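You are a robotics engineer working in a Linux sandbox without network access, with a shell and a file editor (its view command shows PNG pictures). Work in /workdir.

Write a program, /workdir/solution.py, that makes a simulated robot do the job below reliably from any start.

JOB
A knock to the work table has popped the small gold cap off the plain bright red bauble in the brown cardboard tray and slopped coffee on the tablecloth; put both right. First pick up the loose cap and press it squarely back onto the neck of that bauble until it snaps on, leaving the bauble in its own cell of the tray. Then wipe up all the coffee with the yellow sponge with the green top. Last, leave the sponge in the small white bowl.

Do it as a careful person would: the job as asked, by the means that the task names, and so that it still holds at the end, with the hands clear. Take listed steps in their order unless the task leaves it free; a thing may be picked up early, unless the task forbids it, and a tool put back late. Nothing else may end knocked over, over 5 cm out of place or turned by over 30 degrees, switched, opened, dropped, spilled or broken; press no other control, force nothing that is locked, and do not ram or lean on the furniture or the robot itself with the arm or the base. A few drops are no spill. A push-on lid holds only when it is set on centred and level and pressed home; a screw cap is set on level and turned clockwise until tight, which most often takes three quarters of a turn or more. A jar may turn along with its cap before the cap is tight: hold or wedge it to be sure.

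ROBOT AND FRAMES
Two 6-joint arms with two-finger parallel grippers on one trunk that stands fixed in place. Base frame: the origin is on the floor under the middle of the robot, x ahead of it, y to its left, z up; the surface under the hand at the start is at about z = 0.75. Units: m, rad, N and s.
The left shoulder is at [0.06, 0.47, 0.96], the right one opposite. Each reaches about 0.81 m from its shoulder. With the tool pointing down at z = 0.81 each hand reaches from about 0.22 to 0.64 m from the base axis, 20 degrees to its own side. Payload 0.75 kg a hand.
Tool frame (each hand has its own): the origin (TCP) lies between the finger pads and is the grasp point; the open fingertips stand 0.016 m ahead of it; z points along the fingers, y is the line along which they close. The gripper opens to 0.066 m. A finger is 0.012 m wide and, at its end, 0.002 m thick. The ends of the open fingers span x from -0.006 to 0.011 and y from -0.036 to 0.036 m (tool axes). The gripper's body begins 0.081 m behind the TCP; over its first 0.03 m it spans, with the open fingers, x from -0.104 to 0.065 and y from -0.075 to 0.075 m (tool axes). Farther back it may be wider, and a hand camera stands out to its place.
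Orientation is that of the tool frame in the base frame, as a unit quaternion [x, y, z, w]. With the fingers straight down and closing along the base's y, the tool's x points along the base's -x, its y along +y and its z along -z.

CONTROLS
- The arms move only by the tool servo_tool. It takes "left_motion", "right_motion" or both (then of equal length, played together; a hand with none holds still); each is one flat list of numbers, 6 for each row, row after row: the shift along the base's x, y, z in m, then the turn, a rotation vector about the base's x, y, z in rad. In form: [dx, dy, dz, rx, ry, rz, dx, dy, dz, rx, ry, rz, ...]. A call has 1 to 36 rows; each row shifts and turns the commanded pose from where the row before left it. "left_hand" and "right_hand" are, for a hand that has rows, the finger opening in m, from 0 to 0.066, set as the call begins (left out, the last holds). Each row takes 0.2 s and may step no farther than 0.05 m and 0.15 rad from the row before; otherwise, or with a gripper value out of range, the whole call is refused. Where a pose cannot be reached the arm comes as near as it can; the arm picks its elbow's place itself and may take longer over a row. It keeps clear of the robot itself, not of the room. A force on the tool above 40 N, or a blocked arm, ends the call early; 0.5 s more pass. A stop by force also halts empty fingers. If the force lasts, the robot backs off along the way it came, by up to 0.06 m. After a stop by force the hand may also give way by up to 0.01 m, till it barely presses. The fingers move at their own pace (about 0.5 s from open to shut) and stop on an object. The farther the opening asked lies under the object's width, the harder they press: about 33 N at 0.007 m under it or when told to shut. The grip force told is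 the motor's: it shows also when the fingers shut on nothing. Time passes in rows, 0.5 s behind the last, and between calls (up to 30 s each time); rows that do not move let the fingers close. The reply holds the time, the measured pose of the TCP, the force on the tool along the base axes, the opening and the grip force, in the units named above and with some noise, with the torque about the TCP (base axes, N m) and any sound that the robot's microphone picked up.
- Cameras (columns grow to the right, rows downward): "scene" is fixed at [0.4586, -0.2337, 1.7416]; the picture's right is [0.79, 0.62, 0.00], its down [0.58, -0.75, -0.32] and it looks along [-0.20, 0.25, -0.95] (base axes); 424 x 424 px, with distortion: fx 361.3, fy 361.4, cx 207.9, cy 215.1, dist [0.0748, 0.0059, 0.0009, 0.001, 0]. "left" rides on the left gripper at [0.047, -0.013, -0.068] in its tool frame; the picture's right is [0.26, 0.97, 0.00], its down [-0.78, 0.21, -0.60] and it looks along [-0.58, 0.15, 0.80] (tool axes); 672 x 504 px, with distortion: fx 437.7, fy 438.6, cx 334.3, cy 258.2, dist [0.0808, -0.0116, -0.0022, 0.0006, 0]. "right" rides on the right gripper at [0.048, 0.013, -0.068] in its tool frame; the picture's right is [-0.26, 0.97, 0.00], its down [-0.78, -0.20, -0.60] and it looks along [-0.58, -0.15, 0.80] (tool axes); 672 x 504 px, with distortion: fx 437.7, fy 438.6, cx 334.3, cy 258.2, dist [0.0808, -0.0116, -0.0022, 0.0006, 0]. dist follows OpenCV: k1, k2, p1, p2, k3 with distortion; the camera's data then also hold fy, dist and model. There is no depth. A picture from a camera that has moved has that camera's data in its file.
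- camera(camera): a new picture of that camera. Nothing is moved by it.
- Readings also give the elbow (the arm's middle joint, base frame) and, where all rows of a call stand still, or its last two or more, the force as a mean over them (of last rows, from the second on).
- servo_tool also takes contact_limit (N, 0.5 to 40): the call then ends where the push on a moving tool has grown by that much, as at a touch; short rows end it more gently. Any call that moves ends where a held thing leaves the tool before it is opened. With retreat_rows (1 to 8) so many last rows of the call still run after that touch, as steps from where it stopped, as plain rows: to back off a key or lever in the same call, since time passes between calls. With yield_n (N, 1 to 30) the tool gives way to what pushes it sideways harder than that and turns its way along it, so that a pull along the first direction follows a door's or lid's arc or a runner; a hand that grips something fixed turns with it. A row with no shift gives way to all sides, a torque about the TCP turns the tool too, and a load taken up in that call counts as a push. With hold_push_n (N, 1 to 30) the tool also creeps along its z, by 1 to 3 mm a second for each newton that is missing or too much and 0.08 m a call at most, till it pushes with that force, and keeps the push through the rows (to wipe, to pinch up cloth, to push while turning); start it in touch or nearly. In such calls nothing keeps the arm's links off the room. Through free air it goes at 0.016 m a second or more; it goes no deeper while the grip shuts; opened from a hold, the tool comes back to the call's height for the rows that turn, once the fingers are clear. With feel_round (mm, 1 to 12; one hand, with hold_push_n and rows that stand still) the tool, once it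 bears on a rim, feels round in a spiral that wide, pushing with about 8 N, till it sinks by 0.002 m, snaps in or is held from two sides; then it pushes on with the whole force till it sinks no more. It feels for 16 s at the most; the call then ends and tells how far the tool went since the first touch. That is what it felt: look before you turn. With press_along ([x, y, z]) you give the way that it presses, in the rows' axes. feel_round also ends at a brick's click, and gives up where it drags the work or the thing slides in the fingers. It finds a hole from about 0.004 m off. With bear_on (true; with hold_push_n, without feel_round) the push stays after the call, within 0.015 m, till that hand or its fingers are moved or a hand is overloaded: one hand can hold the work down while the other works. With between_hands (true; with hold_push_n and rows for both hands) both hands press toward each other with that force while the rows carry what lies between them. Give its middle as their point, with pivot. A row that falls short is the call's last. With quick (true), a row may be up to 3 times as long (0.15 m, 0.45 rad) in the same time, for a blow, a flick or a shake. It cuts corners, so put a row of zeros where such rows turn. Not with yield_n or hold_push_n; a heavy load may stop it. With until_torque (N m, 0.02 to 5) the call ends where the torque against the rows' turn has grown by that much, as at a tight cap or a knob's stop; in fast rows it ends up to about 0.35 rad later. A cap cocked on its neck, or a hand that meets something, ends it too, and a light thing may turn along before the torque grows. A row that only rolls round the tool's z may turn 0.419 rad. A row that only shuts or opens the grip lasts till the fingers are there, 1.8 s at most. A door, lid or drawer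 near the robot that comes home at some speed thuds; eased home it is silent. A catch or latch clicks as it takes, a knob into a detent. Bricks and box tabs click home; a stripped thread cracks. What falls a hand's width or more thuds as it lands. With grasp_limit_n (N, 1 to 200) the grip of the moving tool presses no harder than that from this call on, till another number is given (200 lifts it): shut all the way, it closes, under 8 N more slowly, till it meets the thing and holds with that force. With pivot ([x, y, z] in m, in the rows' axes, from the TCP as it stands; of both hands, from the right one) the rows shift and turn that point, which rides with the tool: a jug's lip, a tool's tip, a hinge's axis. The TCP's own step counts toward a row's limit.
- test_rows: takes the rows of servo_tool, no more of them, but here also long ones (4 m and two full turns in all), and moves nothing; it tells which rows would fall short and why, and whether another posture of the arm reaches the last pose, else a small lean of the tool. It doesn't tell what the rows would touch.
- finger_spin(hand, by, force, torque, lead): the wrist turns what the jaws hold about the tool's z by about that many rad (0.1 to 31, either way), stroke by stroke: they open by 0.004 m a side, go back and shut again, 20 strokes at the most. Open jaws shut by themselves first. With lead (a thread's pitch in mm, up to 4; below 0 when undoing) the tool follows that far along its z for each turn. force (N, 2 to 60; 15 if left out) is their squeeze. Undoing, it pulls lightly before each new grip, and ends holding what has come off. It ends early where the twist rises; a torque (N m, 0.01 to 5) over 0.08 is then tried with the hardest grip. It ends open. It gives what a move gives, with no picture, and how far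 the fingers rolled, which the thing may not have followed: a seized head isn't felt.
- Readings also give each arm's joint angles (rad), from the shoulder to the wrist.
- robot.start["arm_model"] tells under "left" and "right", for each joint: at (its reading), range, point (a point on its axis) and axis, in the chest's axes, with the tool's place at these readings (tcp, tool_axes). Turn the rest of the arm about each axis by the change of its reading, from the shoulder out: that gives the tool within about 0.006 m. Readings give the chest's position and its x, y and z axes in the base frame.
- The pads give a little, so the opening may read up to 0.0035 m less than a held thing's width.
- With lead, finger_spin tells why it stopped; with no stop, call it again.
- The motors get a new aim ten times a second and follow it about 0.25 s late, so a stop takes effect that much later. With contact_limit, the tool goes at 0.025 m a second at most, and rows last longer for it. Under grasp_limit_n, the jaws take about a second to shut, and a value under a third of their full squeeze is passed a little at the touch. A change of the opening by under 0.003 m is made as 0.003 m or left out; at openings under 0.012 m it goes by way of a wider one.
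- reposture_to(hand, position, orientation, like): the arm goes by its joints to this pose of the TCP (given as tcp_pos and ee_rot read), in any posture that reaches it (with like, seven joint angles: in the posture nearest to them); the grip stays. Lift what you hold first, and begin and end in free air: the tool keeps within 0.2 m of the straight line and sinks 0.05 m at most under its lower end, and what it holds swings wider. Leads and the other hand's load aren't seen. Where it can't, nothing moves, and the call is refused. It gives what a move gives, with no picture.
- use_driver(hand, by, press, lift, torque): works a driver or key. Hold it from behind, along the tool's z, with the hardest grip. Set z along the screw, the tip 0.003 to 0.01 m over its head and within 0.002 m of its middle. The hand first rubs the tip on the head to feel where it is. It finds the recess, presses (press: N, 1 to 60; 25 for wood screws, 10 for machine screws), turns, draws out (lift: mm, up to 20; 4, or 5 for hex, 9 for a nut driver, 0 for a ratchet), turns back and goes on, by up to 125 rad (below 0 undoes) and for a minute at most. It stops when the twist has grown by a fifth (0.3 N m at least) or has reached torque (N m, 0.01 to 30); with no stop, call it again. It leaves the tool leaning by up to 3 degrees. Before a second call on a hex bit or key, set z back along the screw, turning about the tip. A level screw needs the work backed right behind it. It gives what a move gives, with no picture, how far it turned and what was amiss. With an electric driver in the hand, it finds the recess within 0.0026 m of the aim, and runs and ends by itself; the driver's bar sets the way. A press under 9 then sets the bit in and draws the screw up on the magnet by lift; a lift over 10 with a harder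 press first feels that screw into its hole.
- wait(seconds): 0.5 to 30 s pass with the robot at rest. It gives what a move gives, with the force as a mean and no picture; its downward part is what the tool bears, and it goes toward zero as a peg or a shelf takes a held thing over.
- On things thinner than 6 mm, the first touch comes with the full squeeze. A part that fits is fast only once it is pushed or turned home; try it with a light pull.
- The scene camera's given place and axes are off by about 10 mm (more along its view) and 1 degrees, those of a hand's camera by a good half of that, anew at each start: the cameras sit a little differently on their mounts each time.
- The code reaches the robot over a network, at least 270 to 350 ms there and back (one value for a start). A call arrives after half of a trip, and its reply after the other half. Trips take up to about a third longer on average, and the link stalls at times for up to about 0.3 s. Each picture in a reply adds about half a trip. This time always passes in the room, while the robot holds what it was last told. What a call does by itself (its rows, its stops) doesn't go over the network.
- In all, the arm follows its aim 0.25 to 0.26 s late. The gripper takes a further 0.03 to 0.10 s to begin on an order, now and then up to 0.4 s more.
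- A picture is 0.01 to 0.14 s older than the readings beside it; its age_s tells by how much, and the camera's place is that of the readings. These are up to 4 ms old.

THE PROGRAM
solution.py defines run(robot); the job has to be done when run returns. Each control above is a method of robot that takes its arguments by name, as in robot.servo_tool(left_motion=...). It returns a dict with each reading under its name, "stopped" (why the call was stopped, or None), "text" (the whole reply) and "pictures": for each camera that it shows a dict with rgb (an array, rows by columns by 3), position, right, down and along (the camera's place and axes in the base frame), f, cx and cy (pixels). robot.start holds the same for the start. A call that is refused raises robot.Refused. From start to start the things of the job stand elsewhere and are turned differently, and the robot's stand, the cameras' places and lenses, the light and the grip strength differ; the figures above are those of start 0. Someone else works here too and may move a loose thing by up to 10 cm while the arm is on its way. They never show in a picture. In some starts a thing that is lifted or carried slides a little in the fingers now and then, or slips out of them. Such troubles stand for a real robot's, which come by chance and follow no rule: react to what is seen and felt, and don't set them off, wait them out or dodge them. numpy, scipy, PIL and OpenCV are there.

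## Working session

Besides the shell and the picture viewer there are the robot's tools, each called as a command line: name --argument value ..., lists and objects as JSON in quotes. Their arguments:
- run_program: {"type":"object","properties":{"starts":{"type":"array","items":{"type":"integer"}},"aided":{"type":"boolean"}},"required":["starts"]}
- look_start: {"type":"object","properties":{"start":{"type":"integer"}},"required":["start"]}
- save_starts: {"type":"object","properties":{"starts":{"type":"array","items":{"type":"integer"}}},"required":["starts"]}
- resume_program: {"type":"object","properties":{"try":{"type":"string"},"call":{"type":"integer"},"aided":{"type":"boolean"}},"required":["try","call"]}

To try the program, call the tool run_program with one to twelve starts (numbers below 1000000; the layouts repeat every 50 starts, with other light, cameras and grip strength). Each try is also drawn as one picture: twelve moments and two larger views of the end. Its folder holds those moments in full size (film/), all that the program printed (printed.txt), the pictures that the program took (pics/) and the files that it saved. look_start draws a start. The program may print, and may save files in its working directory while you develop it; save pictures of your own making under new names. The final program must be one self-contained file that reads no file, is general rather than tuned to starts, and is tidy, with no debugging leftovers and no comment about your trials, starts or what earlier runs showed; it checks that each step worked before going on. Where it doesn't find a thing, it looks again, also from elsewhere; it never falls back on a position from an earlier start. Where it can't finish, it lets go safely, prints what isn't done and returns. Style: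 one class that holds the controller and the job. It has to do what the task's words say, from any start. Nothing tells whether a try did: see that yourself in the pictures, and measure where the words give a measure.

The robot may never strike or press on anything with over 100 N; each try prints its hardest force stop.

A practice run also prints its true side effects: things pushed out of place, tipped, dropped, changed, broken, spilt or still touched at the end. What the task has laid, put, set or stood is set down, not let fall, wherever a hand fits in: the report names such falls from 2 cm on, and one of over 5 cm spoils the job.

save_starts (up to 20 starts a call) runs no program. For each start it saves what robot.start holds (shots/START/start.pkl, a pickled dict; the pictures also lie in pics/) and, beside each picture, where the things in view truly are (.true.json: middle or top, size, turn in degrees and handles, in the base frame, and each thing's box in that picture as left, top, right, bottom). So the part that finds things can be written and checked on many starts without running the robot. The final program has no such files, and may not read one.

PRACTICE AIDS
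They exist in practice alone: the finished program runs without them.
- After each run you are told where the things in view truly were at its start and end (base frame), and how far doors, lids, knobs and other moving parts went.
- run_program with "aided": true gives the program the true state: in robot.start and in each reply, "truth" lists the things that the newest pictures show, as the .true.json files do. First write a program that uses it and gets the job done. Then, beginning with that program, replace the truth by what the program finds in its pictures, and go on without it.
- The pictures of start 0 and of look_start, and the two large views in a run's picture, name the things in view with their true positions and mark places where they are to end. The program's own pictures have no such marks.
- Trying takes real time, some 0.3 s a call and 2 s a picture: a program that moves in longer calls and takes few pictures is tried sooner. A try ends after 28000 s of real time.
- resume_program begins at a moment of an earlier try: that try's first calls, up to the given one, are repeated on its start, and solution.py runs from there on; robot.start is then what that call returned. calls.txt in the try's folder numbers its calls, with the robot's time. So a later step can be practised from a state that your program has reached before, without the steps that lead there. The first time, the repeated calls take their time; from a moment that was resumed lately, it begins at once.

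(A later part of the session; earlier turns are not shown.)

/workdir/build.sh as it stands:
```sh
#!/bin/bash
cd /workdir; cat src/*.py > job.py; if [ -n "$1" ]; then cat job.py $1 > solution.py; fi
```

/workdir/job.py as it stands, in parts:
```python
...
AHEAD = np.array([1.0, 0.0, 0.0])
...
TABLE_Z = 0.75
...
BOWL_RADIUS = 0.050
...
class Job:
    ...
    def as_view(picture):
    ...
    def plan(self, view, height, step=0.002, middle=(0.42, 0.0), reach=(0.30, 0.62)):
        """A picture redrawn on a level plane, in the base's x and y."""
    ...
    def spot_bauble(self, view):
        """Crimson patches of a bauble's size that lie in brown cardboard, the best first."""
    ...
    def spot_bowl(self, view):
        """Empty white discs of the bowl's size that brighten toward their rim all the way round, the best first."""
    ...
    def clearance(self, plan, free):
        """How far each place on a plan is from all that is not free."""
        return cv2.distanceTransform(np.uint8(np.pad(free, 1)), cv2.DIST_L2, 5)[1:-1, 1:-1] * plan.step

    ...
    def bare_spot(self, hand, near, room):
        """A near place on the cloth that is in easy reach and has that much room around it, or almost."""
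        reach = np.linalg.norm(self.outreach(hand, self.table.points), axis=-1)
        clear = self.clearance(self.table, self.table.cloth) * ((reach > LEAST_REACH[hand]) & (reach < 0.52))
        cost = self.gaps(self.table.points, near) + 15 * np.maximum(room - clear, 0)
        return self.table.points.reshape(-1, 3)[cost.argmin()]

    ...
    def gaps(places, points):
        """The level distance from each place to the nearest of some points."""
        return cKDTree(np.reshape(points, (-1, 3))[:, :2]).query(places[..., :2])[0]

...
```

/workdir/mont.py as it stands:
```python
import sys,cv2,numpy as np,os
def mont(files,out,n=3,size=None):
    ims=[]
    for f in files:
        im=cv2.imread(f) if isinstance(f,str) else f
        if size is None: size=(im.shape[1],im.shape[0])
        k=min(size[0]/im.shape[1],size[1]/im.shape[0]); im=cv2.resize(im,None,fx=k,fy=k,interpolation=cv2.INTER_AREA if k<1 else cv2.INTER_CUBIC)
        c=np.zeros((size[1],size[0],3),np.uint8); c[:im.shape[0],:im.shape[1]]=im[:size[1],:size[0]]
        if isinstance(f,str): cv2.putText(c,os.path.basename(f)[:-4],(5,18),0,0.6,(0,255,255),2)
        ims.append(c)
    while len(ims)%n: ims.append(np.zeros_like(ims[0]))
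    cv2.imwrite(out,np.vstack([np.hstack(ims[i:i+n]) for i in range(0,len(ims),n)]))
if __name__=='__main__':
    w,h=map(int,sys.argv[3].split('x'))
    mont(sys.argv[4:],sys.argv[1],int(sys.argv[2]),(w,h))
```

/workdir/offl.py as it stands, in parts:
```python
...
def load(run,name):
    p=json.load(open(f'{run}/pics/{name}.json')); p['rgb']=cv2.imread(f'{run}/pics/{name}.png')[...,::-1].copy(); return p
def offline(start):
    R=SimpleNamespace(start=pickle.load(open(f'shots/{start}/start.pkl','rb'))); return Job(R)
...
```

```bash
cd /workdir; cat src/38_seek.py; grep -n "def set_down" -A45 src/*.py | head -90; grep -n "def bare_spot" -A35 src/*.py | head -50
```

```text
    # ------------------------------------------------------------ searching

    def clearance(self, plan, free):
        """How far each place on a plan is from all that is not free."""
        return cv2.distanceTransform(np.uint8(np.pad(free, 1)), cv2.DIST_L2, 5)[1:-1, 1:-1] * plan.step

    def survey(self):
        """A picture from the scene camera with both arms out of its way; it also renews the map of the table."""
        for hand in self.arms:
            self.stand_aside(hand)
        view = self.look("scene")
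        if not any(arm.laden for arm in self.arms.values()):
            self.table = self.plan(view, TABLE_Z)
            for bowl in self.spot_bowl(view)[:1]:
                self.table.cloth &= np.linalg.norm((self.table.points - bowl.centre)[..., :2], axis=-1) > BOWL_RADIUS
        return view

    def bare_spot(self, hand, near, room):
        """A near place on the cloth that is in easy reach and has that much room around it, or almost."""
        reach = np.linalg.norm(self.outreach(hand, self.table.points), axis=-1)
        clear = self.clearance(self.table, self.table.cloth) * ((reach > LEAST_REACH[hand]) & (reach < 0.52))
        cost = self.gaps(self.table.points, near) + 15 * np.maximum(room - clear, 0)
        return self.table.points.reshape(-1, 3)[cost.argmin()]

    def way_round(self, start, goal):
        """The corner of a short way that keeps above the bare cloth for as long as it can."""
        table = self.table
        bare = self.clearance(table, table.cloth) > 0.025
        corners, cost = table.points[bare][::7], 0
        for end in (start, goal):
            cells = (np.linspace(corners, end, 40) - table.points[0, 0]) / table.step
            cost += self.gaps(corners, end) * (5 - 4 * self.sample(bare * 1.0, cells[..., 1::-1]).mean(0))
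        return np.r_[corners[cost.argmin(), :2], TRAVEL_Z]

    def stand_aside(self, hand):
        """Take a hand to its own side; a laden one stays low above bare cloth."""
        side = np.sign(self.arms[hand].points[1, 1])
        place, axes = np.array([0.25, 0.5 * side, 1.03]), DOWNWARD
        if self.arms[hand].laden:
            place = np.r_[self.bare_spot(hand, [0.25, 0.5 * side, TABLE_Z], 0.08)[:2], TRAVEL_Z]
        if np.linalg.norm(self.pose(hand)[0] - place) > 0.03:
            self.travel(hand, place, axes)

    def set_down(self, hand, near):
        """Put what a hand holds on the bare cloth; gives the place."""
        room, hold = (0.065, 0.001) if hand == "left" else (0.08, SPONGE_HOLD + 0.008)
        place = self.bare_spot(hand, near, room)
        self.travel(hand, place + (hold + 0.02) * UP)
        self.move(hand, place + (hold + 0.006) * UP, DOWNWARD)
        self.dip(hand, NOWHERE, TABLE_Z + hold - 0.003, rest=False)
        if hand == "left":
            self.press(hand, NOWHERE)
            self.let_go(hand, 0.035)
        else:
            self.leave_sponge(hand, TABLE_Z + SPONGE[2])
        self.move(hand, place + 0.06 * UP, step=0.012)
        return place

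    def look_down_at(self, hand, place, height=0.15, back=0.0):
        """A picture from above, with the place between open fingers or beside shut ones; wide things need room."""
        outward = self.unit(self.outreach(hand, place)) if hand == "right" else AHEAD
        tip = np.r_[place[:2], TABLE_Z + height] - (0.01 + 0.1 * height + back) * outward
        if self.arms[hand].laden:
            tip += 0.02 * outward - 0.075 * np.cross(UP, outward)
        self.travel(hand, self.within(hand, tip, 0.56), self.facing(outward))
        view = self.look(hand)
        self.learn_mount(hand, view)
        self.learn_lean(hand, view)
        return view

    def facing(self, way):
        """The tool's axes with the fingers down and the camera looking along a level way."""
        return self.turn(np.arctan2(way[1], way[0]) * UP) @ DOWNWARD

    def guesses(self, hand, spot):
        """Where a thing seems to be: by the scene camera, twice, and then by the hand's own from several places."""
        for _ in range(2):
            yield from spot(self.survey())[:2]
        for x, y in OUTLOOKS:
            place = np.array([x, y * np.sign(self.arms[hand].points[1, 1]), TABLE_Z])
            yield from spot(self.look_down_at(hand, place, 0.22))[:1]

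    def locate(self, hand, spot, name, guess=None, back=0.0):
        """Bring a hand above a thing; gives the picture from there and the thing's patch in it."""
        known = [] if guess is None else [guess]
        places = chain(known, (patch.centre for patch in self.guesses(hand, spot)))
        for place, height in zip(places, cycle((0.15, 0.16, 0.2, 0.18))):
            for _ in range(3):
                view = self.look_down_at(hand, place, height, back)
                near = [patch for patch in spot(view) if np.linalg.norm((patch.centre - place)[:2]) < 0.15]
                if not near:
                    break
                if np.linalg.norm((near[0].centre - place)[:2]) < 0.03:
                    return view, near[0]
                place = near[0].centre
        raise RuntimeError(f"the {name} was not found")

src/38_seek.py:44:    def set_down(self, hand, near):
src/38_seek.py-45-        """Put what a hand holds on the bare cloth; gives the place."""
src/38_seek.py-46-        room, hold = (0.065, 0.001) if hand == "left" else (0.08, SPONGE_HOLD + 0.008)
src/38_seek.py-47-        place = self.bare_spot(hand, near, room)
src/38_seek.py-48-        self.travel(hand, place + (hold + 0.02) * UP)
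src/38_seek.py-49-        self.move(hand, place + (hold + 0.006) * UP, DOWNWARD)
src/38_seek.py-50-        self.dip(hand, NOWHERE, TABLE_Z + hold - 0.003, rest=False)
src/38_seek.py-51-        if hand == "left":
src/38_seek.py-52-            self.press(hand, NOWHERE)
src/38_seek.py-53-            self.let_go(hand, 0.035)
src/38_seek.py-54-        else:
src/38_seek.py-55-            self.leave_sponge(hand, TABLE_Z + SPONGE[2])
src/38_seek.py-56-        self.move(hand, place + 0.06 * UP, step=0.012)
src/38_seek.py-57-        return place
src/38_seek.py-58-
src/38_seek.py-59-    def look_down_at(self, hand, place, height=0.15, back=0.0):
src/38_seek.py-60-        """A picture from above, with the place between open fingers or beside shut ones; wide things need room."""
src/38_seek.py-61-        outward = self.unit(self.outreach(hand, place)) if hand == "right" else AHEAD
src/38_seek.py-62-        tip = np.r_[place[:2], TABLE_Z + height] - (0.01 + 0.1 * height + back) * outward
src/38_seek.py-63-        if self.arms[hand].laden:
src/38_seek.py-64-            tip += 0.02 * outward - 0.075 * np.cross(UP, outward)
src/38_seek.py-65-        self.travel(hand, self.within(hand, tip, 0.56), self.facing(outward))
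src/38_seek.py-66-        view = self.look(hand)
src/38_seek.py-67-        self.learn_mount(hand, view)
src/38_seek.py-68-        self.learn_lean(hand, view)
src/38_seek.py-69-        return view
src/38_seek.py-70-
src/38_seek.py-71-    def facing(self, way):
src/38_seek.py-72-        """The tool's axes with the fingers down and the camera looking along a level way."""
src/38_seek.py-73-        return self.turn(np.arctan2(way[1], way[0]) * UP) @ DOWNWARD
src/38_seek.py-74-
src/38_seek.py-75-    def guesses(self, hand, spot):
src/38_seek.py-76-        """Where a thing seems to be: by the scene camera, twice, and then by the hand's own from several places."""
src/38_seek.py-77-        for _ in range(2):
src/38_seek.py-78-            yield from spot(self.survey())[:2]
src/38_seek.py-79-        for x, y in OUTLOOKS:
src/38_seek.py-80-            place = np.array([x, y * np.sign(self.arms[hand].points[1, 1]), TABLE_Z])
src/38_seek.py-81-            yield from spot(self.look_down_at(hand, place, 0.22))[:1]
src/38_seek.py-82-
src/38_seek.py-83-    def locate(self, hand, spot, name, guess=None, back=0.0):
src/38_seek.py-84-        """Bring a hand above a thing; gives the picture from there and the thing's patch in it."""
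src/38_seek.py-85-        known = [] if guess is None else [guess]
src/38_seek.py-86-        places = chain(known, (patch.centre for patch in self.guesses(hand, spot)))
src/38_seek.py-87-        for place, height in zip(places, cycle((0.15, 0.16, 0.2, 0.18))):
src/38_seek.py-88-            for _ in range(3):
src/38_seek.py-89-                view = self.look_down_at(hand, place, height, back)
src/38_seek.py:18:    def bare_spot(self, hand, near, room):
src/38_seek.py-19-        """A near place on the cloth that is in easy reach and has that much room around it, or almost."""
src/38_seek.py-20-        reach = np.linalg.norm(self.outreach(hand, self.table.points), axis=-1)
src/38_seek.py-21-        clear = self.clearance(self.table, self.table.cloth) * ((reach > LEAST_REACH[hand]) & (reach < 0.52))
src/38_seek.py-22-        cost = self.gaps(self.table.points, near) + 15 * np.maximum(room - clear, 0)
src/38_seek.py-23-        return self.table.points.reshape(-1, 3)[cost.argmin()]
src/38_seek.py-24-
src/38_seek.py-25-    def way_round(self, start, goal):
src/38_seek.py-26-        """The corner of a short way that keeps above the bare cloth for as long as it can."""
src/38_seek.py-27-        table = self.table
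src/38_seek.py-28-        bare = self.clearance(table, table.cloth) > 0.025
src/38_seek.py-29-        corners, cost = table.points[bare][::7], 0
src/38_seek.py-30-        for end in (start, goal):
src/38_seek.py-31-            cells = (np.linspace(corners, end, 40) - table.points[0, 0]) / table.step
src/38_seek.py-32-            cost += self.gaps(corners, end) * (5 - 4 * self.sample(bare * 1.0, cells[..., 1::-1]).mean(0))
src/38_seek.py-33-        return np.r_[corners[cost.argmin(), :2], TRAVEL_Z]
src/38_seek.py-34-
src/38_seek.py-35-    def stand_aside(self, hand):
src/38_seek.py-36-        """Take a hand to its own side; a laden one stays low above bare cloth."""
src/38_seek.py-37-        side = np.sign(self.arms[hand].points[1, 1])
src/38_seek.py-38-        place, axes = np.array([0.25, 0.5 * side, 1.03]), DOWNWARD
src/38_seek.py-39-        if self.arms[hand].laden:
src/38_seek.py-40-            place = np.r_[self.bare_spot(hand, [0.25, 0.5 * side, TABLE_Z], 0.08)[:2], TRAVEL_Z]
src/38_seek.py-41-        if np.linalg.norm(self.pose(hand)[0] - place) > 0.03:
src/38_seek.py-42-            self.travel(hand, place, axes)
src/38_seek.py-43-
src/38_seek.py-44-    def set_down(self, hand, near):
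src/38_seek.py-45-        """Put what a hand holds on the bare cloth; gives the place."""
src/38_seek.py-46-        room, hold = (0.065, 0.001) if hand == "left" else (0.08, SPONGE_HOLD + 0.008)
src/38_seek.py-47-        place = self.bare_spot(hand, near, room)
src/38_seek.py-48-        self.travel(hand, place + (hold + 0.02) * UP)
src/38_seek.py-49-        self.move(hand, place + (hold + 0.006) * UP, DOWNWARD)
src/38_seek.py-50-        self.dip(hand, NOWHERE, TABLE_Z + hold - 0.003, rest=False)
src/38_seek.py-51-        if hand == "left":
src/38_seek.py-52-            self.press(hand, NOWHERE)
src/38_seek.py-53-            self.let_go(hand, 0.035)
```

```bash
cd /workdir; cat src/20_calib.py; cat main.py
```

```text
    # --------------------------------------------------------- calibration

    def finger_edges(self, opening, count=16):
        """Points on the fingers' outlines in the tool frame, and the way that each edge runs."""
        points, ways = [], []
        for side in (-1, 1):
            for (start, end), sense in zip(FINGER_EDGES, (-1, 1, 1)):
                edge = (np.linspace(start, end, count) + [0, opening / 2, 0]) * [1, side, 1]
                points.append(edge)
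                ways.append(np.tile(self.unit(edge[-1] - edge[0]) * sense * side, (count, 1)))
        return np.vstack(points), np.vstack(ways)

    def fit_mount(self, views, axes, eye):
        """The place of a hand camera in its tool frame, from the dark fingers in its pictures."""
        greys = [gaussian_filter(view.rgb.mean(2), 0.7) for view in views]
        edges = [self.finger_edges(view.opening) for view in views]

        def camera(error):
            return SimpleNamespace(lens=views[0].lens, dist=views[0].dist,
                                   axes=self.turn(error[:3]) @ axes, eye=eye + error[3:])

        def outline(error, points, ways):
            spots = self.pixels(camera(error), points)
            along = self.unit(self.pixels(camera(error), points + 1e-4 * ways) - spots)
            return spots, along[:, ::-1] * [-1, 1]

        error = np.zeros(6)
        for step, span, gap in ((0.0015, 13, 5.0), (0.0005, 4, 2.5)):
            shifts = error[3:] + step * (np.indices((2 * span + 1,) * 3).reshape(3, -1).T - span)
            score = -np.sum((shifts / 0.006) ** 2, axis=1) * 0.002
            for grey, (points, ways) in zip(greys, edges):
                shade = gaussian_filter(np.log(np.clip(grey, 45, 110)), gap / 2)
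                normals = outline(error, points[::3], ways[::3])[1]
                spots = self.pixels(camera(np.zeros(6)), points[::3] - shifts[:, None])
                rise = self.sample(shade, spots + gap * normals) - self.sample(shade, spots - gap * normals)
                score += rise.mean(1) / len(views)
            error[3:] = shifts[score.argmax()]
        for reach in (5, 3, 2):
            found = []
            for grey, (points, ways) in zip(greys, edges):
                spots, normals = outline(error, points, ways)
                spots, steep = self.seek_edges(grey, spots, normals, reach)
                keep = steep > 8
                found.append((points[keep], spots[keep], normals[keep]))
            points, spots, normals = (np.vstack(part) for part in zip(*found))

            def misfit(guess):
                off = np.sum((self.pixels(camera(guess), points) - spots) * normals, axis=1)
                return np.r_[off, guess[:3] * 40, guess[3:] * 20]

            error = least_squares(misfit, error, loss="soft_l1", f_scale=0.3, x_scale=0.005).x
        share = np.sum(np.abs(misfit(error)[:-6]) < 0.7) / sum(len(edge[0]) for edge in edges)
        return camera(error).axes, camera(error).eye, share

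    def learn_mount(self, hand, view):
        """Refine the camera's place on its hand with one more picture of the empty fingers."""
        arm = self.arms[hand]
        if len(arm.mount_views) < 3 and not arm.laden:
            arm.mount_views.append(view)
            axes, eye, share = self.fit_mount(arm.mount_views, *arm.given_mount)
            if share > 0.3 and np.linalg.norm(self.turn_of(axes @ arm.given_mount[0].T)) < 0.035:
                arm.mount = (axes, eye)
            else:
                arm.mount_views.pop()
            self.relocate(view, hand)

    def learn_lean(self, hand, view):
        """Correct the tool's read orientation by the upright and level edges in a picture."""
        vertical = self.find_vertical(view)
        if vertical and vertical.doubt < 0.015:
            self.arms[hand].fix = self.swing(vertical.up, UP) @ self.arms[hand].fix
            self.relocate(view, hand)

    def finger_mask(self, view, margin=4):
        """The pixels that the hand's own fingers may hide."""
        mask = np.zeros(view.rgb.shape[:2], np.uint8)
        corners = []
        for (start, end) in (FINGER_EDGES[0], FINGER_EDGES[2]):
            start, end = np.array(start), np.array(end)
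            corners += [start + (end - start) * (z - start[2]) / (end[2] - start[2]) for z in (TIP[2], -0.045)]
        corners += [corners[0] * [1, 0, 1], corners[1] * [1, 0.2, 1], corners[3] + [0, 0.03, 0]]
        corners = np.array(corners)
        corners = np.linspace(corners[:, None], corners[None], 12).reshape(-1, 3)
        for side in (-1, 1):
            points = (corners + [0, view.opening / 2, 0]) * [1, side, 1]
            spots = self.pixels(view, view.tcp + points @ view.tool.T)
            cv2.fillConvexPoly(mask, cv2.convexHull(np.round(spots).astype(np.int32)), 1)
        return cv2.dilate(mask, np.ones((2 * margin + 1,) * 2, np.uint8)) > 0

    def find_vertical(self, view):
        """The true upward direction in the view's frame, from the edges of box-shaped things."""
        grey = cv2.undistort(cv2.cvtColor(view.rgb, cv2.COLOR_RGB2GRAY), view.lens, view.dist)
        clear = cv2.undistort(np.uint8(~self.finger_mask(view)), view.lens, view.dist)
        clear = cv2.erode(clear, np.ones((9, 9), np.uint8), borderValue=0) * 1.0
        grey = (255 * np.sqrt(cv2.GaussianBlur(grey, (0, 0), 0.6) / 255.0)).astype(np.uint8)
        lines = cv2.createLineSegmentDetector().detect(grey)[0]
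        if lines is None:
            return None
        ends = lines.reshape(-1, 2, 2).astype(float)
        length = np.linalg.norm(ends[:, 1] - ends[:, 0], axis=1)
        keep = (length > 22) & (self.sample(clear, ends.mean(1)) == 1)
        ends, length = ends[keep], length[keep]
        if len(ends) < 8:
            return None
        rays = np.concatenate([(ends - view.lens[:2, 2]) / np.diag(view.lens)[:2], np.ones((len(ends), 2, 1))], 2)
        normals = self.unit(np.cross(rays[:, 0], rays[:, 1])) @ view.axes.T
        middles = self.unit(rays.mean(1)) @ view.axes.T
        noise = np.hypot(0.003, 0.3 / length)

        def misfits(frames):
            lever = np.sqrt(np.maximum(1 - (middles @ frames) ** 2, 0.02))
            return np.min(np.abs(normals @ frames) / lever, axis=-1)

        tilts = np.radians(np.indices((17, 17)).reshape(2, -1).T - 8.0)
        tilts = self.turn(np.c_[tilts, np.zeros(len(tilts))])
        best = []
        for yaw in np.radians(np.arange(90.0)):
            frames = tilts @ self.turn(UP * yaw)
            score = np.exp(-0.5 * (misfits(frames) / np.hypot(noise, 0.008)) ** 2) @ length
            best.append((score.max(), frames[score.argmax()]))
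        frame = max(best, key=lambda item: item[0])[1]
        fit = least_squares(lambda turn: misfits(self.turn(turn) @ frame) / noise, np.zeros(3),
                            loss="arctan", f_scale=1.5, x_scale=0.01)
        frame = self.turn(fit.x) @ frame
        agree = misfits(frame) < 2 * noise
        family = np.argmin(np.abs(normals @ frame), axis=1)
        slopes = (np.cross(frame.T[family], normals) / noise[:, None])[agree]
        doubt = np.sqrt(np.trace(np.linalg.inv(slopes.T @ slopes + np.eye(3))[:2, :2]))
        return SimpleNamespace(up=frame[:, 2], doubt=doubt)



def run(robot):
    Job(robot).run()
```

```bash
cd /workdir; cat t_put.py; echo ----; cat offl.py; echo ----; ls runs | tail -40; ls runs/090_start390 runs/090_start390/pics | head -30
```

```text
import pickle,glob,numpy as np,re,cv2
from types import SimpleNamespace
import job
from job import *
from mont import mont
np.set_printoptions(linewidth=200,suppress=True,precision=1)
J=Job.__new__(Job)
ls=job.least_squares
def spy(f,x,**k):
    r=ls(f,x,**k)
    if k['loss']=='cauchy': print('    ',r.x[:3]*1e3,r.x[3:]*57.3,'cost %.0f in %.2f n %d'%(r.cost,np.mean(np.abs(r.fun)<3),len(r.fun)))
    return r
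job.least_squares=spy
ims=[]
for d in sorted(glob.glob('runs/049*')):
    V=pickle.load(open(d+'/views.pkl','rb')); L=open(d+'/log.txt').read()
    m=re.search(r'> put_sponge \[(.*)\]',L); rim=np.array(m.group(1).split(),float)/1e3
    i=int(re.search(r'look (\d+)',L[m.end():]).group(1)); v=V[i][2]
    print(d)
    s=J.find_sponge(v,SimpleNamespace(centre=rim+.032*UP,way=-v.tool[:,0]))
    print(s.centre*1e3-rim*1e3, s.up); im=v.rgb[...,::-1].copy(); g=J.is_green(*J.colours(v,1.2))
    cv2.drawContours(im,cv2.findContours(np.uint8(g),cv2.RETR_LIST,cv2.CHAIN_APPROX_NONE)[0],-1,(0,0,255),1)
    ims.append(im)
mont(ims,'tmp/a.png',3,(560,420))
----
import json,pickle,glob,numpy as np,cv2
from job import *
def load(run,name):
    p=json.load(open(f'{run}/pics/{name}.json')); p['rgb']=cv2.imread(f'{run}/pics/{name}.png')[...,::-1].copy(); return p
def offline(start):
    R=SimpleNamespace(start=pickle.load(open(f'shots/{start}/start.pkl','rb'))); return Job(R)
def view(J,run,name,opening,learn=False):
    h=name.split('_')[1]; J.now[h+'_grip_width']=opening; v=J.placed(load(run,name),h)
    if learn: J.learn_mount(h,v); J.learn_lean(h,v)
    return v
----
087_start309
087_start368
088_start320
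089_start370
089_start371
089_start372
089_start373
089_start374
089_start375
089_start376
089_start377
089_start378
089_start379
089_start380
089_start381
090_start382
090_start383
090_start384
090_start385
090_start386
090_start387
090_start388
090_start389
090_start390
090_start391
090_start392
090_start393
091_start386
092_start386
093_start386
094_start386
095_start386
096_start386
097_start386
098_start371
098_start372
098_start384
098_start386
098_start390
098_start393
runs/090_start390:
calls.txt
film
film.png
pics
printed.txt
solution.py

runs/090_start390/pics:
000_left.json
000_left.png
000_right.json
000_right.png
000_scene.json
000_scene.png
005_scene.json
005_scene.png
007_left.json
007_left.png
010_left.json
010_left.png
013_left.json
013_left.png
017_scene.json
017_scene.png
020_left.json
020_left.png
022_left.json
022_left.png
030_left.json
```

```bash
cd /workdir; ls shots | tr '\n' ' '; echo; ls shots/0 shots/0/pics; python3 - <<'E'
import json
t=json.load(open('shots/40/pics/000_scene.true.json')) if __import__('os').path.exists('shots/40/pics/000_scene.true.json') else None
print(json.dumps(t)[:3000])
E
grep -n "def as_view" -A22 src/*.py | head -40
```

```text
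0 1 10 11 12 13 14 15 16 17 18 19 2 20 21 22 23 24 25 26 27 28 29 3 30 31 313 315 32 320 33 34 35 350 355 36 37 38 39 4 40 41 42 43 44 45 46 47 48 49 5 6 7 8 9 
shots/0:
pics
start.pkl

shots/0/pics:
000_left.json
000_left.png
000_left.true.json
000_right.json
000_right.png
000_right.true.json
000_scene.json
000_scene.png
000_scene.true.json
{"time_s": 0.0, "things": [{"name": "plain bauble", "centre": [0.324, 0.328, 0.786], "size": [0.06, 0.06, 0.065], "yaw": -90.0, "tilt": 0, "foot_top_z": [0.754, 0.819], "box": [131, 127, 151, 147]}, {"name": "sponge", "centre": [0.329, -0.324, 0.766], "corners": [[0.377, -0.3, 0.753], [0.325, -0.27, 0.753], [0.281, -0.348, 0.767], [0.333, -0.378, 0.753]], "top_z": 0.782, "box": [305, 247, 343, 287]}, {"name": "weighing bowl", "centre": [0.367, -0.184, 0.774], "size": [0.1, 0.098, 0.049], "yaw": -122.0, "tilt": 0, "foot_top_z": [0.75, 0.799], "box": [273, 207, 309, 242]}, {"name": "bauble cap", "centre": [0.324, 0.184, 0.823], "size": [0.016, 0.016, 0.019], "yaw": -90.0, "tilt": 0, "foot_top_z": [0.814, 0.833], "box": [175, 155, 181, 163]}, {"name": "bauble cap", "centre": [0.324, 0.256, 0.823], "size": [0.016, 0.016, 0.019], "yaw": -90.0, "tilt": 0, "foot_top_z": [0.814, 0.833], "box": [155, 142, 162, 149]}, {"name": "bauble cap", "centre": [0.324, 0.112, 0.823], "size": [0.016, 0.016, 0.019], "yaw": -90.0, "tilt": 0, "foot_top_z": [0.814, 0.833], "box": [194, 170, 201, 176]}, {"name": "bauble cap", "centre": [0.396, 0.184, 0.823], "size": [0.016, 0.016, 0.019], "yaw": -90.0, "tilt": 0, "foot_top_z": [0.814, 0.833], "box": [190, 138, 197, 144]}, {"name": "kitchen scale tare button", "centre": [0.489, -0.105, 0.769], "handles": [[0.489, -0.105, 0.771]], "moves": "slides", "axis": [0.0, 0.0, -1.0], "now": -0.0, "shut_open": [0.0, 0.002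]}, {"name": "bauble cap", "centre": [0.396, 0.256, 0.823], "size": [0.016, 0.016, 0.019], "yaw": -90.0, "tilt": 0, "foot_top_z": [0.814, 0.833], "box": [171, 125, 177, 131]}, {"name": "plain bauble", "centre": [0.324, 0.184, 0.786], "size": [0.06, 0.06, 0.065], "yaw": -90.0, "tilt": 0, "foot_top_z": [0.754, 0.819], "box": [168, 153, 189, 174]}, {"name": "plain bauble", "centre": [0.324, 0.256, 0.786], "size": [0.06, 0.06, 0.065], "yaw": -90.0, "tilt": 0, "foot_top_z": [0.754, 0.819], "box": [150, 140, 170, 160]}, {"name": "plain bauble", "centre": [0.324, 0.112, 0.786], "size": [0.06, 0.06, 0.065], "yaw": -90.0, "tilt": 0, "foot_top_z": [0.754, 0.819], "box": [188, 167, 208, 188]}, {"name": "bauble cap", "centre": [0.396, 0.328, 0.823], "size": [0.016, 0.016, 0.019], "yaw": -90.0, "tilt": 0, "foot_top_z": [0.814, 0.833], "box": [152, 111, 159, 118]}, {"name": "plain bauble", "centre": [0.396, 0.184, 0.786], "size": [0.06, 0.06, 0.065], "yaw": -90.0, "tilt": 0, "foot_top_z": [0.754, 0.819], "box": [184, 136, 204, 156]}, {"name": "plain bauble", "centre": [0.396, 0.256, 0.786], "size": [0.06, 0.06, 0.065], "yaw": -90.0, "tilt": 0, "foot_top_z": [0.754, 0.819], "box": [165, 123, 185, 143]}, {"name": "bauble cap", "centre": [0.24, 0.07, 0.759], "size": [0.016, 0.016, 0.019], "yaw": -90.0, "tilt": 0, "foot_top_z": [0.75, 0.769], "box": [189, 208, 195, 213]}]}
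src/10_geom.py:28:    def as_view(picture):
src/10_geom.py-29-        lens = np.array([[picture["f"], 0, picture["cx"]],
src/10_geom.py-30-                         [0, picture.get("fy", picture["f"]), picture["cy"]], [0, 0, 1.0]])
src/10_geom.py-31-        axes = np.array([picture["right"], picture["down"], picture["along"]], float).T
src/10_geom.py-32-        return SimpleNamespace(rgb=np.asarray(picture["rgb"]), lens=lens,
src/10_geom.py-33-                               dist=np.array(picture.get("dist", np.zeros(5)), float),
src/10_geom.py-34-                               axes=Rotation.from_matrix(axes).as_matrix(),
src/10_geom.py-35-                               eye=np.array(picture["position"], float))
src/10_geom.py-36-
src/10_geom.py-37-    @staticmethod
src/10_geom.py-38-    def pixels(view, points):
src/10_geom.py-39-        local = (np.asarray(points, float) - view.eye) @ view.axes
src/10_geom.py-40-        depth = np.maximum(local[..., 2], 1e-3)
src/10_geom.py-41-        x, y = np.clip(local[..., 0] / depth, -2, 2), np.clip(local[..., 1] / depth, -2, 2)
src/10_geom.py-42-        k1, k2, p1, p2, k3 = view.dist
src/10_geom.py-43-        r2 = x * x + y * y
src/10_geom.py-44-        bounded = np.minimum(r2, 2.0)
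src/10_geom.py-45-        gain = 1 + bounded * (k1 + bounded * (k2 + bounded * k3))
src/10_geom.py-46-        bent = np.stack([x * gain + 2 * p1 * x * y + p2 * (r2 + 2 * x * x),
src/10_geom.py-47-                         y * gain + 2 * p2 * x * y + p1 * (r2 + 2 * y * y)], -1)
src/10_geom.py-48-        return bent * np.diag(view.lens)[:2] + view.lens[:2, 2]
src/10_geom.py-49-
src/10_geom.py-50-    def rays(self, view, pixels):
```

```bash
cd /workdir; ./build.sh; cat > t_bare.py <<'E'
import glob,json,re,numpy as np,cv2
from offl import *
from mont import mont
np.set_printoptions(precision=3,suppress=True)
ims=[]
for d in sorted(glob.glob('runs/0[6-9][0-9]_start3*')):
    if d[5:8] not in ('067','071','089','090'): continue
    s=int(d.split('start')[1]); J=offline(s%50)
    sc=sorted(glob.glob(d+'/pics/*_scene.png'))[1]; name=sc.split('/')[-1][:-4]
    v=J.as_view(load(d,name))
    J.table=J.plan(v,TABLE_Z)
    for bowl in J.spot_bowl(v)[:1]:
        J.table.cloth &= np.linalg.norm((J.table.points - bowl.centre)[..., :2], axis=-1) > BOWL_RADIUS
    b=J.spot_bauble(v)
    if not b: print(d,'no ball'); continue
    ball=b[0].centre
    p=J.bare_spot('left',ball-0.1*AHEAD,0.065)
    cl=J.clearance(J.table,J.table.cloth); i=np.unravel_index(J.gaps(J.table.points,p).argmin(),cl.shape)
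    print(d,ball[:2],p[:2],'clear %.3f'%cl[i],'gap %.3f'%np.linalg.norm((p-ball)[:2]))
E
python3 t_bare.py
```

```text
Traceback (most recent call last):
  File "/workdir/t_bare.py", line 9, in <module>
    sc=sorted(glob.glob(d+'/pics/*_scene.png'))[1]; name=sc.split('/')[-1][:-4]
       ~~~~~~~~~~~~~~~~~~~~~~~~~~~~~~~~~~~~~~~~^^^
IndexError: list index out of range
```

```bash
cd /workdir; sed -i "s/    sc=sorted(glob.glob(d+'\/pics\/\*_scene.png'))\[1\]; name=.*/    sc=sorted(glob.glob(d+'\/pics\/*_scene.png'))\n    if len(sc)<2: continue\n    name=sc[1].split('\/')[-1][:-4]/" t_bare.py; python3 t_bare.py
```

```text
runs/089_start370 [0.335 0.252] [0.352 0.362] clear 0.066 gap 0.112
runs/089_start371 [0.33  0.288] [0.364 0.402] clear 0.066 gap 0.119
runs/089_start372 [0.389 0.278] [0.358 0.384] clear 0.066 gap 0.110
runs/089_start373 [0.42  0.254] [0.344 0.346] clear 0.066 gap 0.119
runs/089_start374 [0.367 0.281] [0.36  0.388] clear 0.066 gap 0.107
runs/089_start375 [0.422 0.296] [0.364 0.402] clear 0.067 gap 0.121
runs/089_start376 [0.38  0.282] [0.362 0.394] clear 0.066 gap 0.113
runs/089_start377 [0.366 0.24 ] [0.346 0.348] clear 0.066 gap 0.110
runs/089_start378 [0.364 0.323] [0.37  0.436] clear 0.066 gap 0.113
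runs/089_start379 [0.415 0.333] [0.37  0.436] clear 0.066 gap 0.113
runs/089_start380 [0.358 0.275] [0.358 0.382] clear 0.066 gap 0.107
runs/089_start381 [0.36  0.279] [0.36 0.39] clear 0.067 gap 0.111
runs/090_start382 [0.377 0.276] [0.284 0.252] clear 0.056 gap 0.096
runs/090_start383 [0.387 0.321] [0.368 0.428] clear 0.065 gap 0.109
runs/090_start384 [0.387 0.283] [0.362 0.392] clear 0.066 gap 0.112
runs/090_start385 [0.371 0.275] [0.36  0.386] clear 0.066 gap 0.112
runs/090_start386 [0.338 0.275] [0.358 0.384] clear 0.066 gap 0.111
runs/090_start387 [0.315 0.276] [0.36  0.388] clear 0.066 gap 0.120
runs/090_start388 [0.398 0.268] [0.308 0.268] clear 0.056 gap 0.090
runs/090_start389 [0.36  0.259] [0.354 0.368] clear 0.066 gap 0.109
runs/090_start390 [0.327 0.304] [0.364 0.408] clear 0.061 gap 0.110
runs/090_start391 [0.411 0.278] [0.356 0.376] clear 0.064 gap 0.112
runs/090_start392 [0.411 0.34 ] [0.37  0.448] clear 0.066 gap 0.116
runs/090_start393 [0.414 0.306] [0.366 0.414] clear 0.067 gap 0.118
```

```bash
cd /workdir; ./build.sh main.py; python3 -m py_compile solution.py && awk 'length>120' solution.py | wc -l; wc -l solution.py; python3 -m pyflakes solution.py 2>&1 | head; grep -n "print\|open(\|pickle\|truth" solution.py; cp solution.py final_v7.py; rm -rf src_v7; cp -r src src_v7
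```

```text
0
1693 solution.py
python3.13: No module named pyflakes
87:        print("Not done: " + "; ".join(undone) if undone else "Done: cap on, coffee wiped up, sponge in the bowl.")
1521:            footprint = np.uint8(np.all(np.abs(cells @ frame) <= np.array(SPONGE) / 2, axis=-1))
1522:            allowed = places[(cv2.erode(free, footprint) > 0) & within_reach]
```

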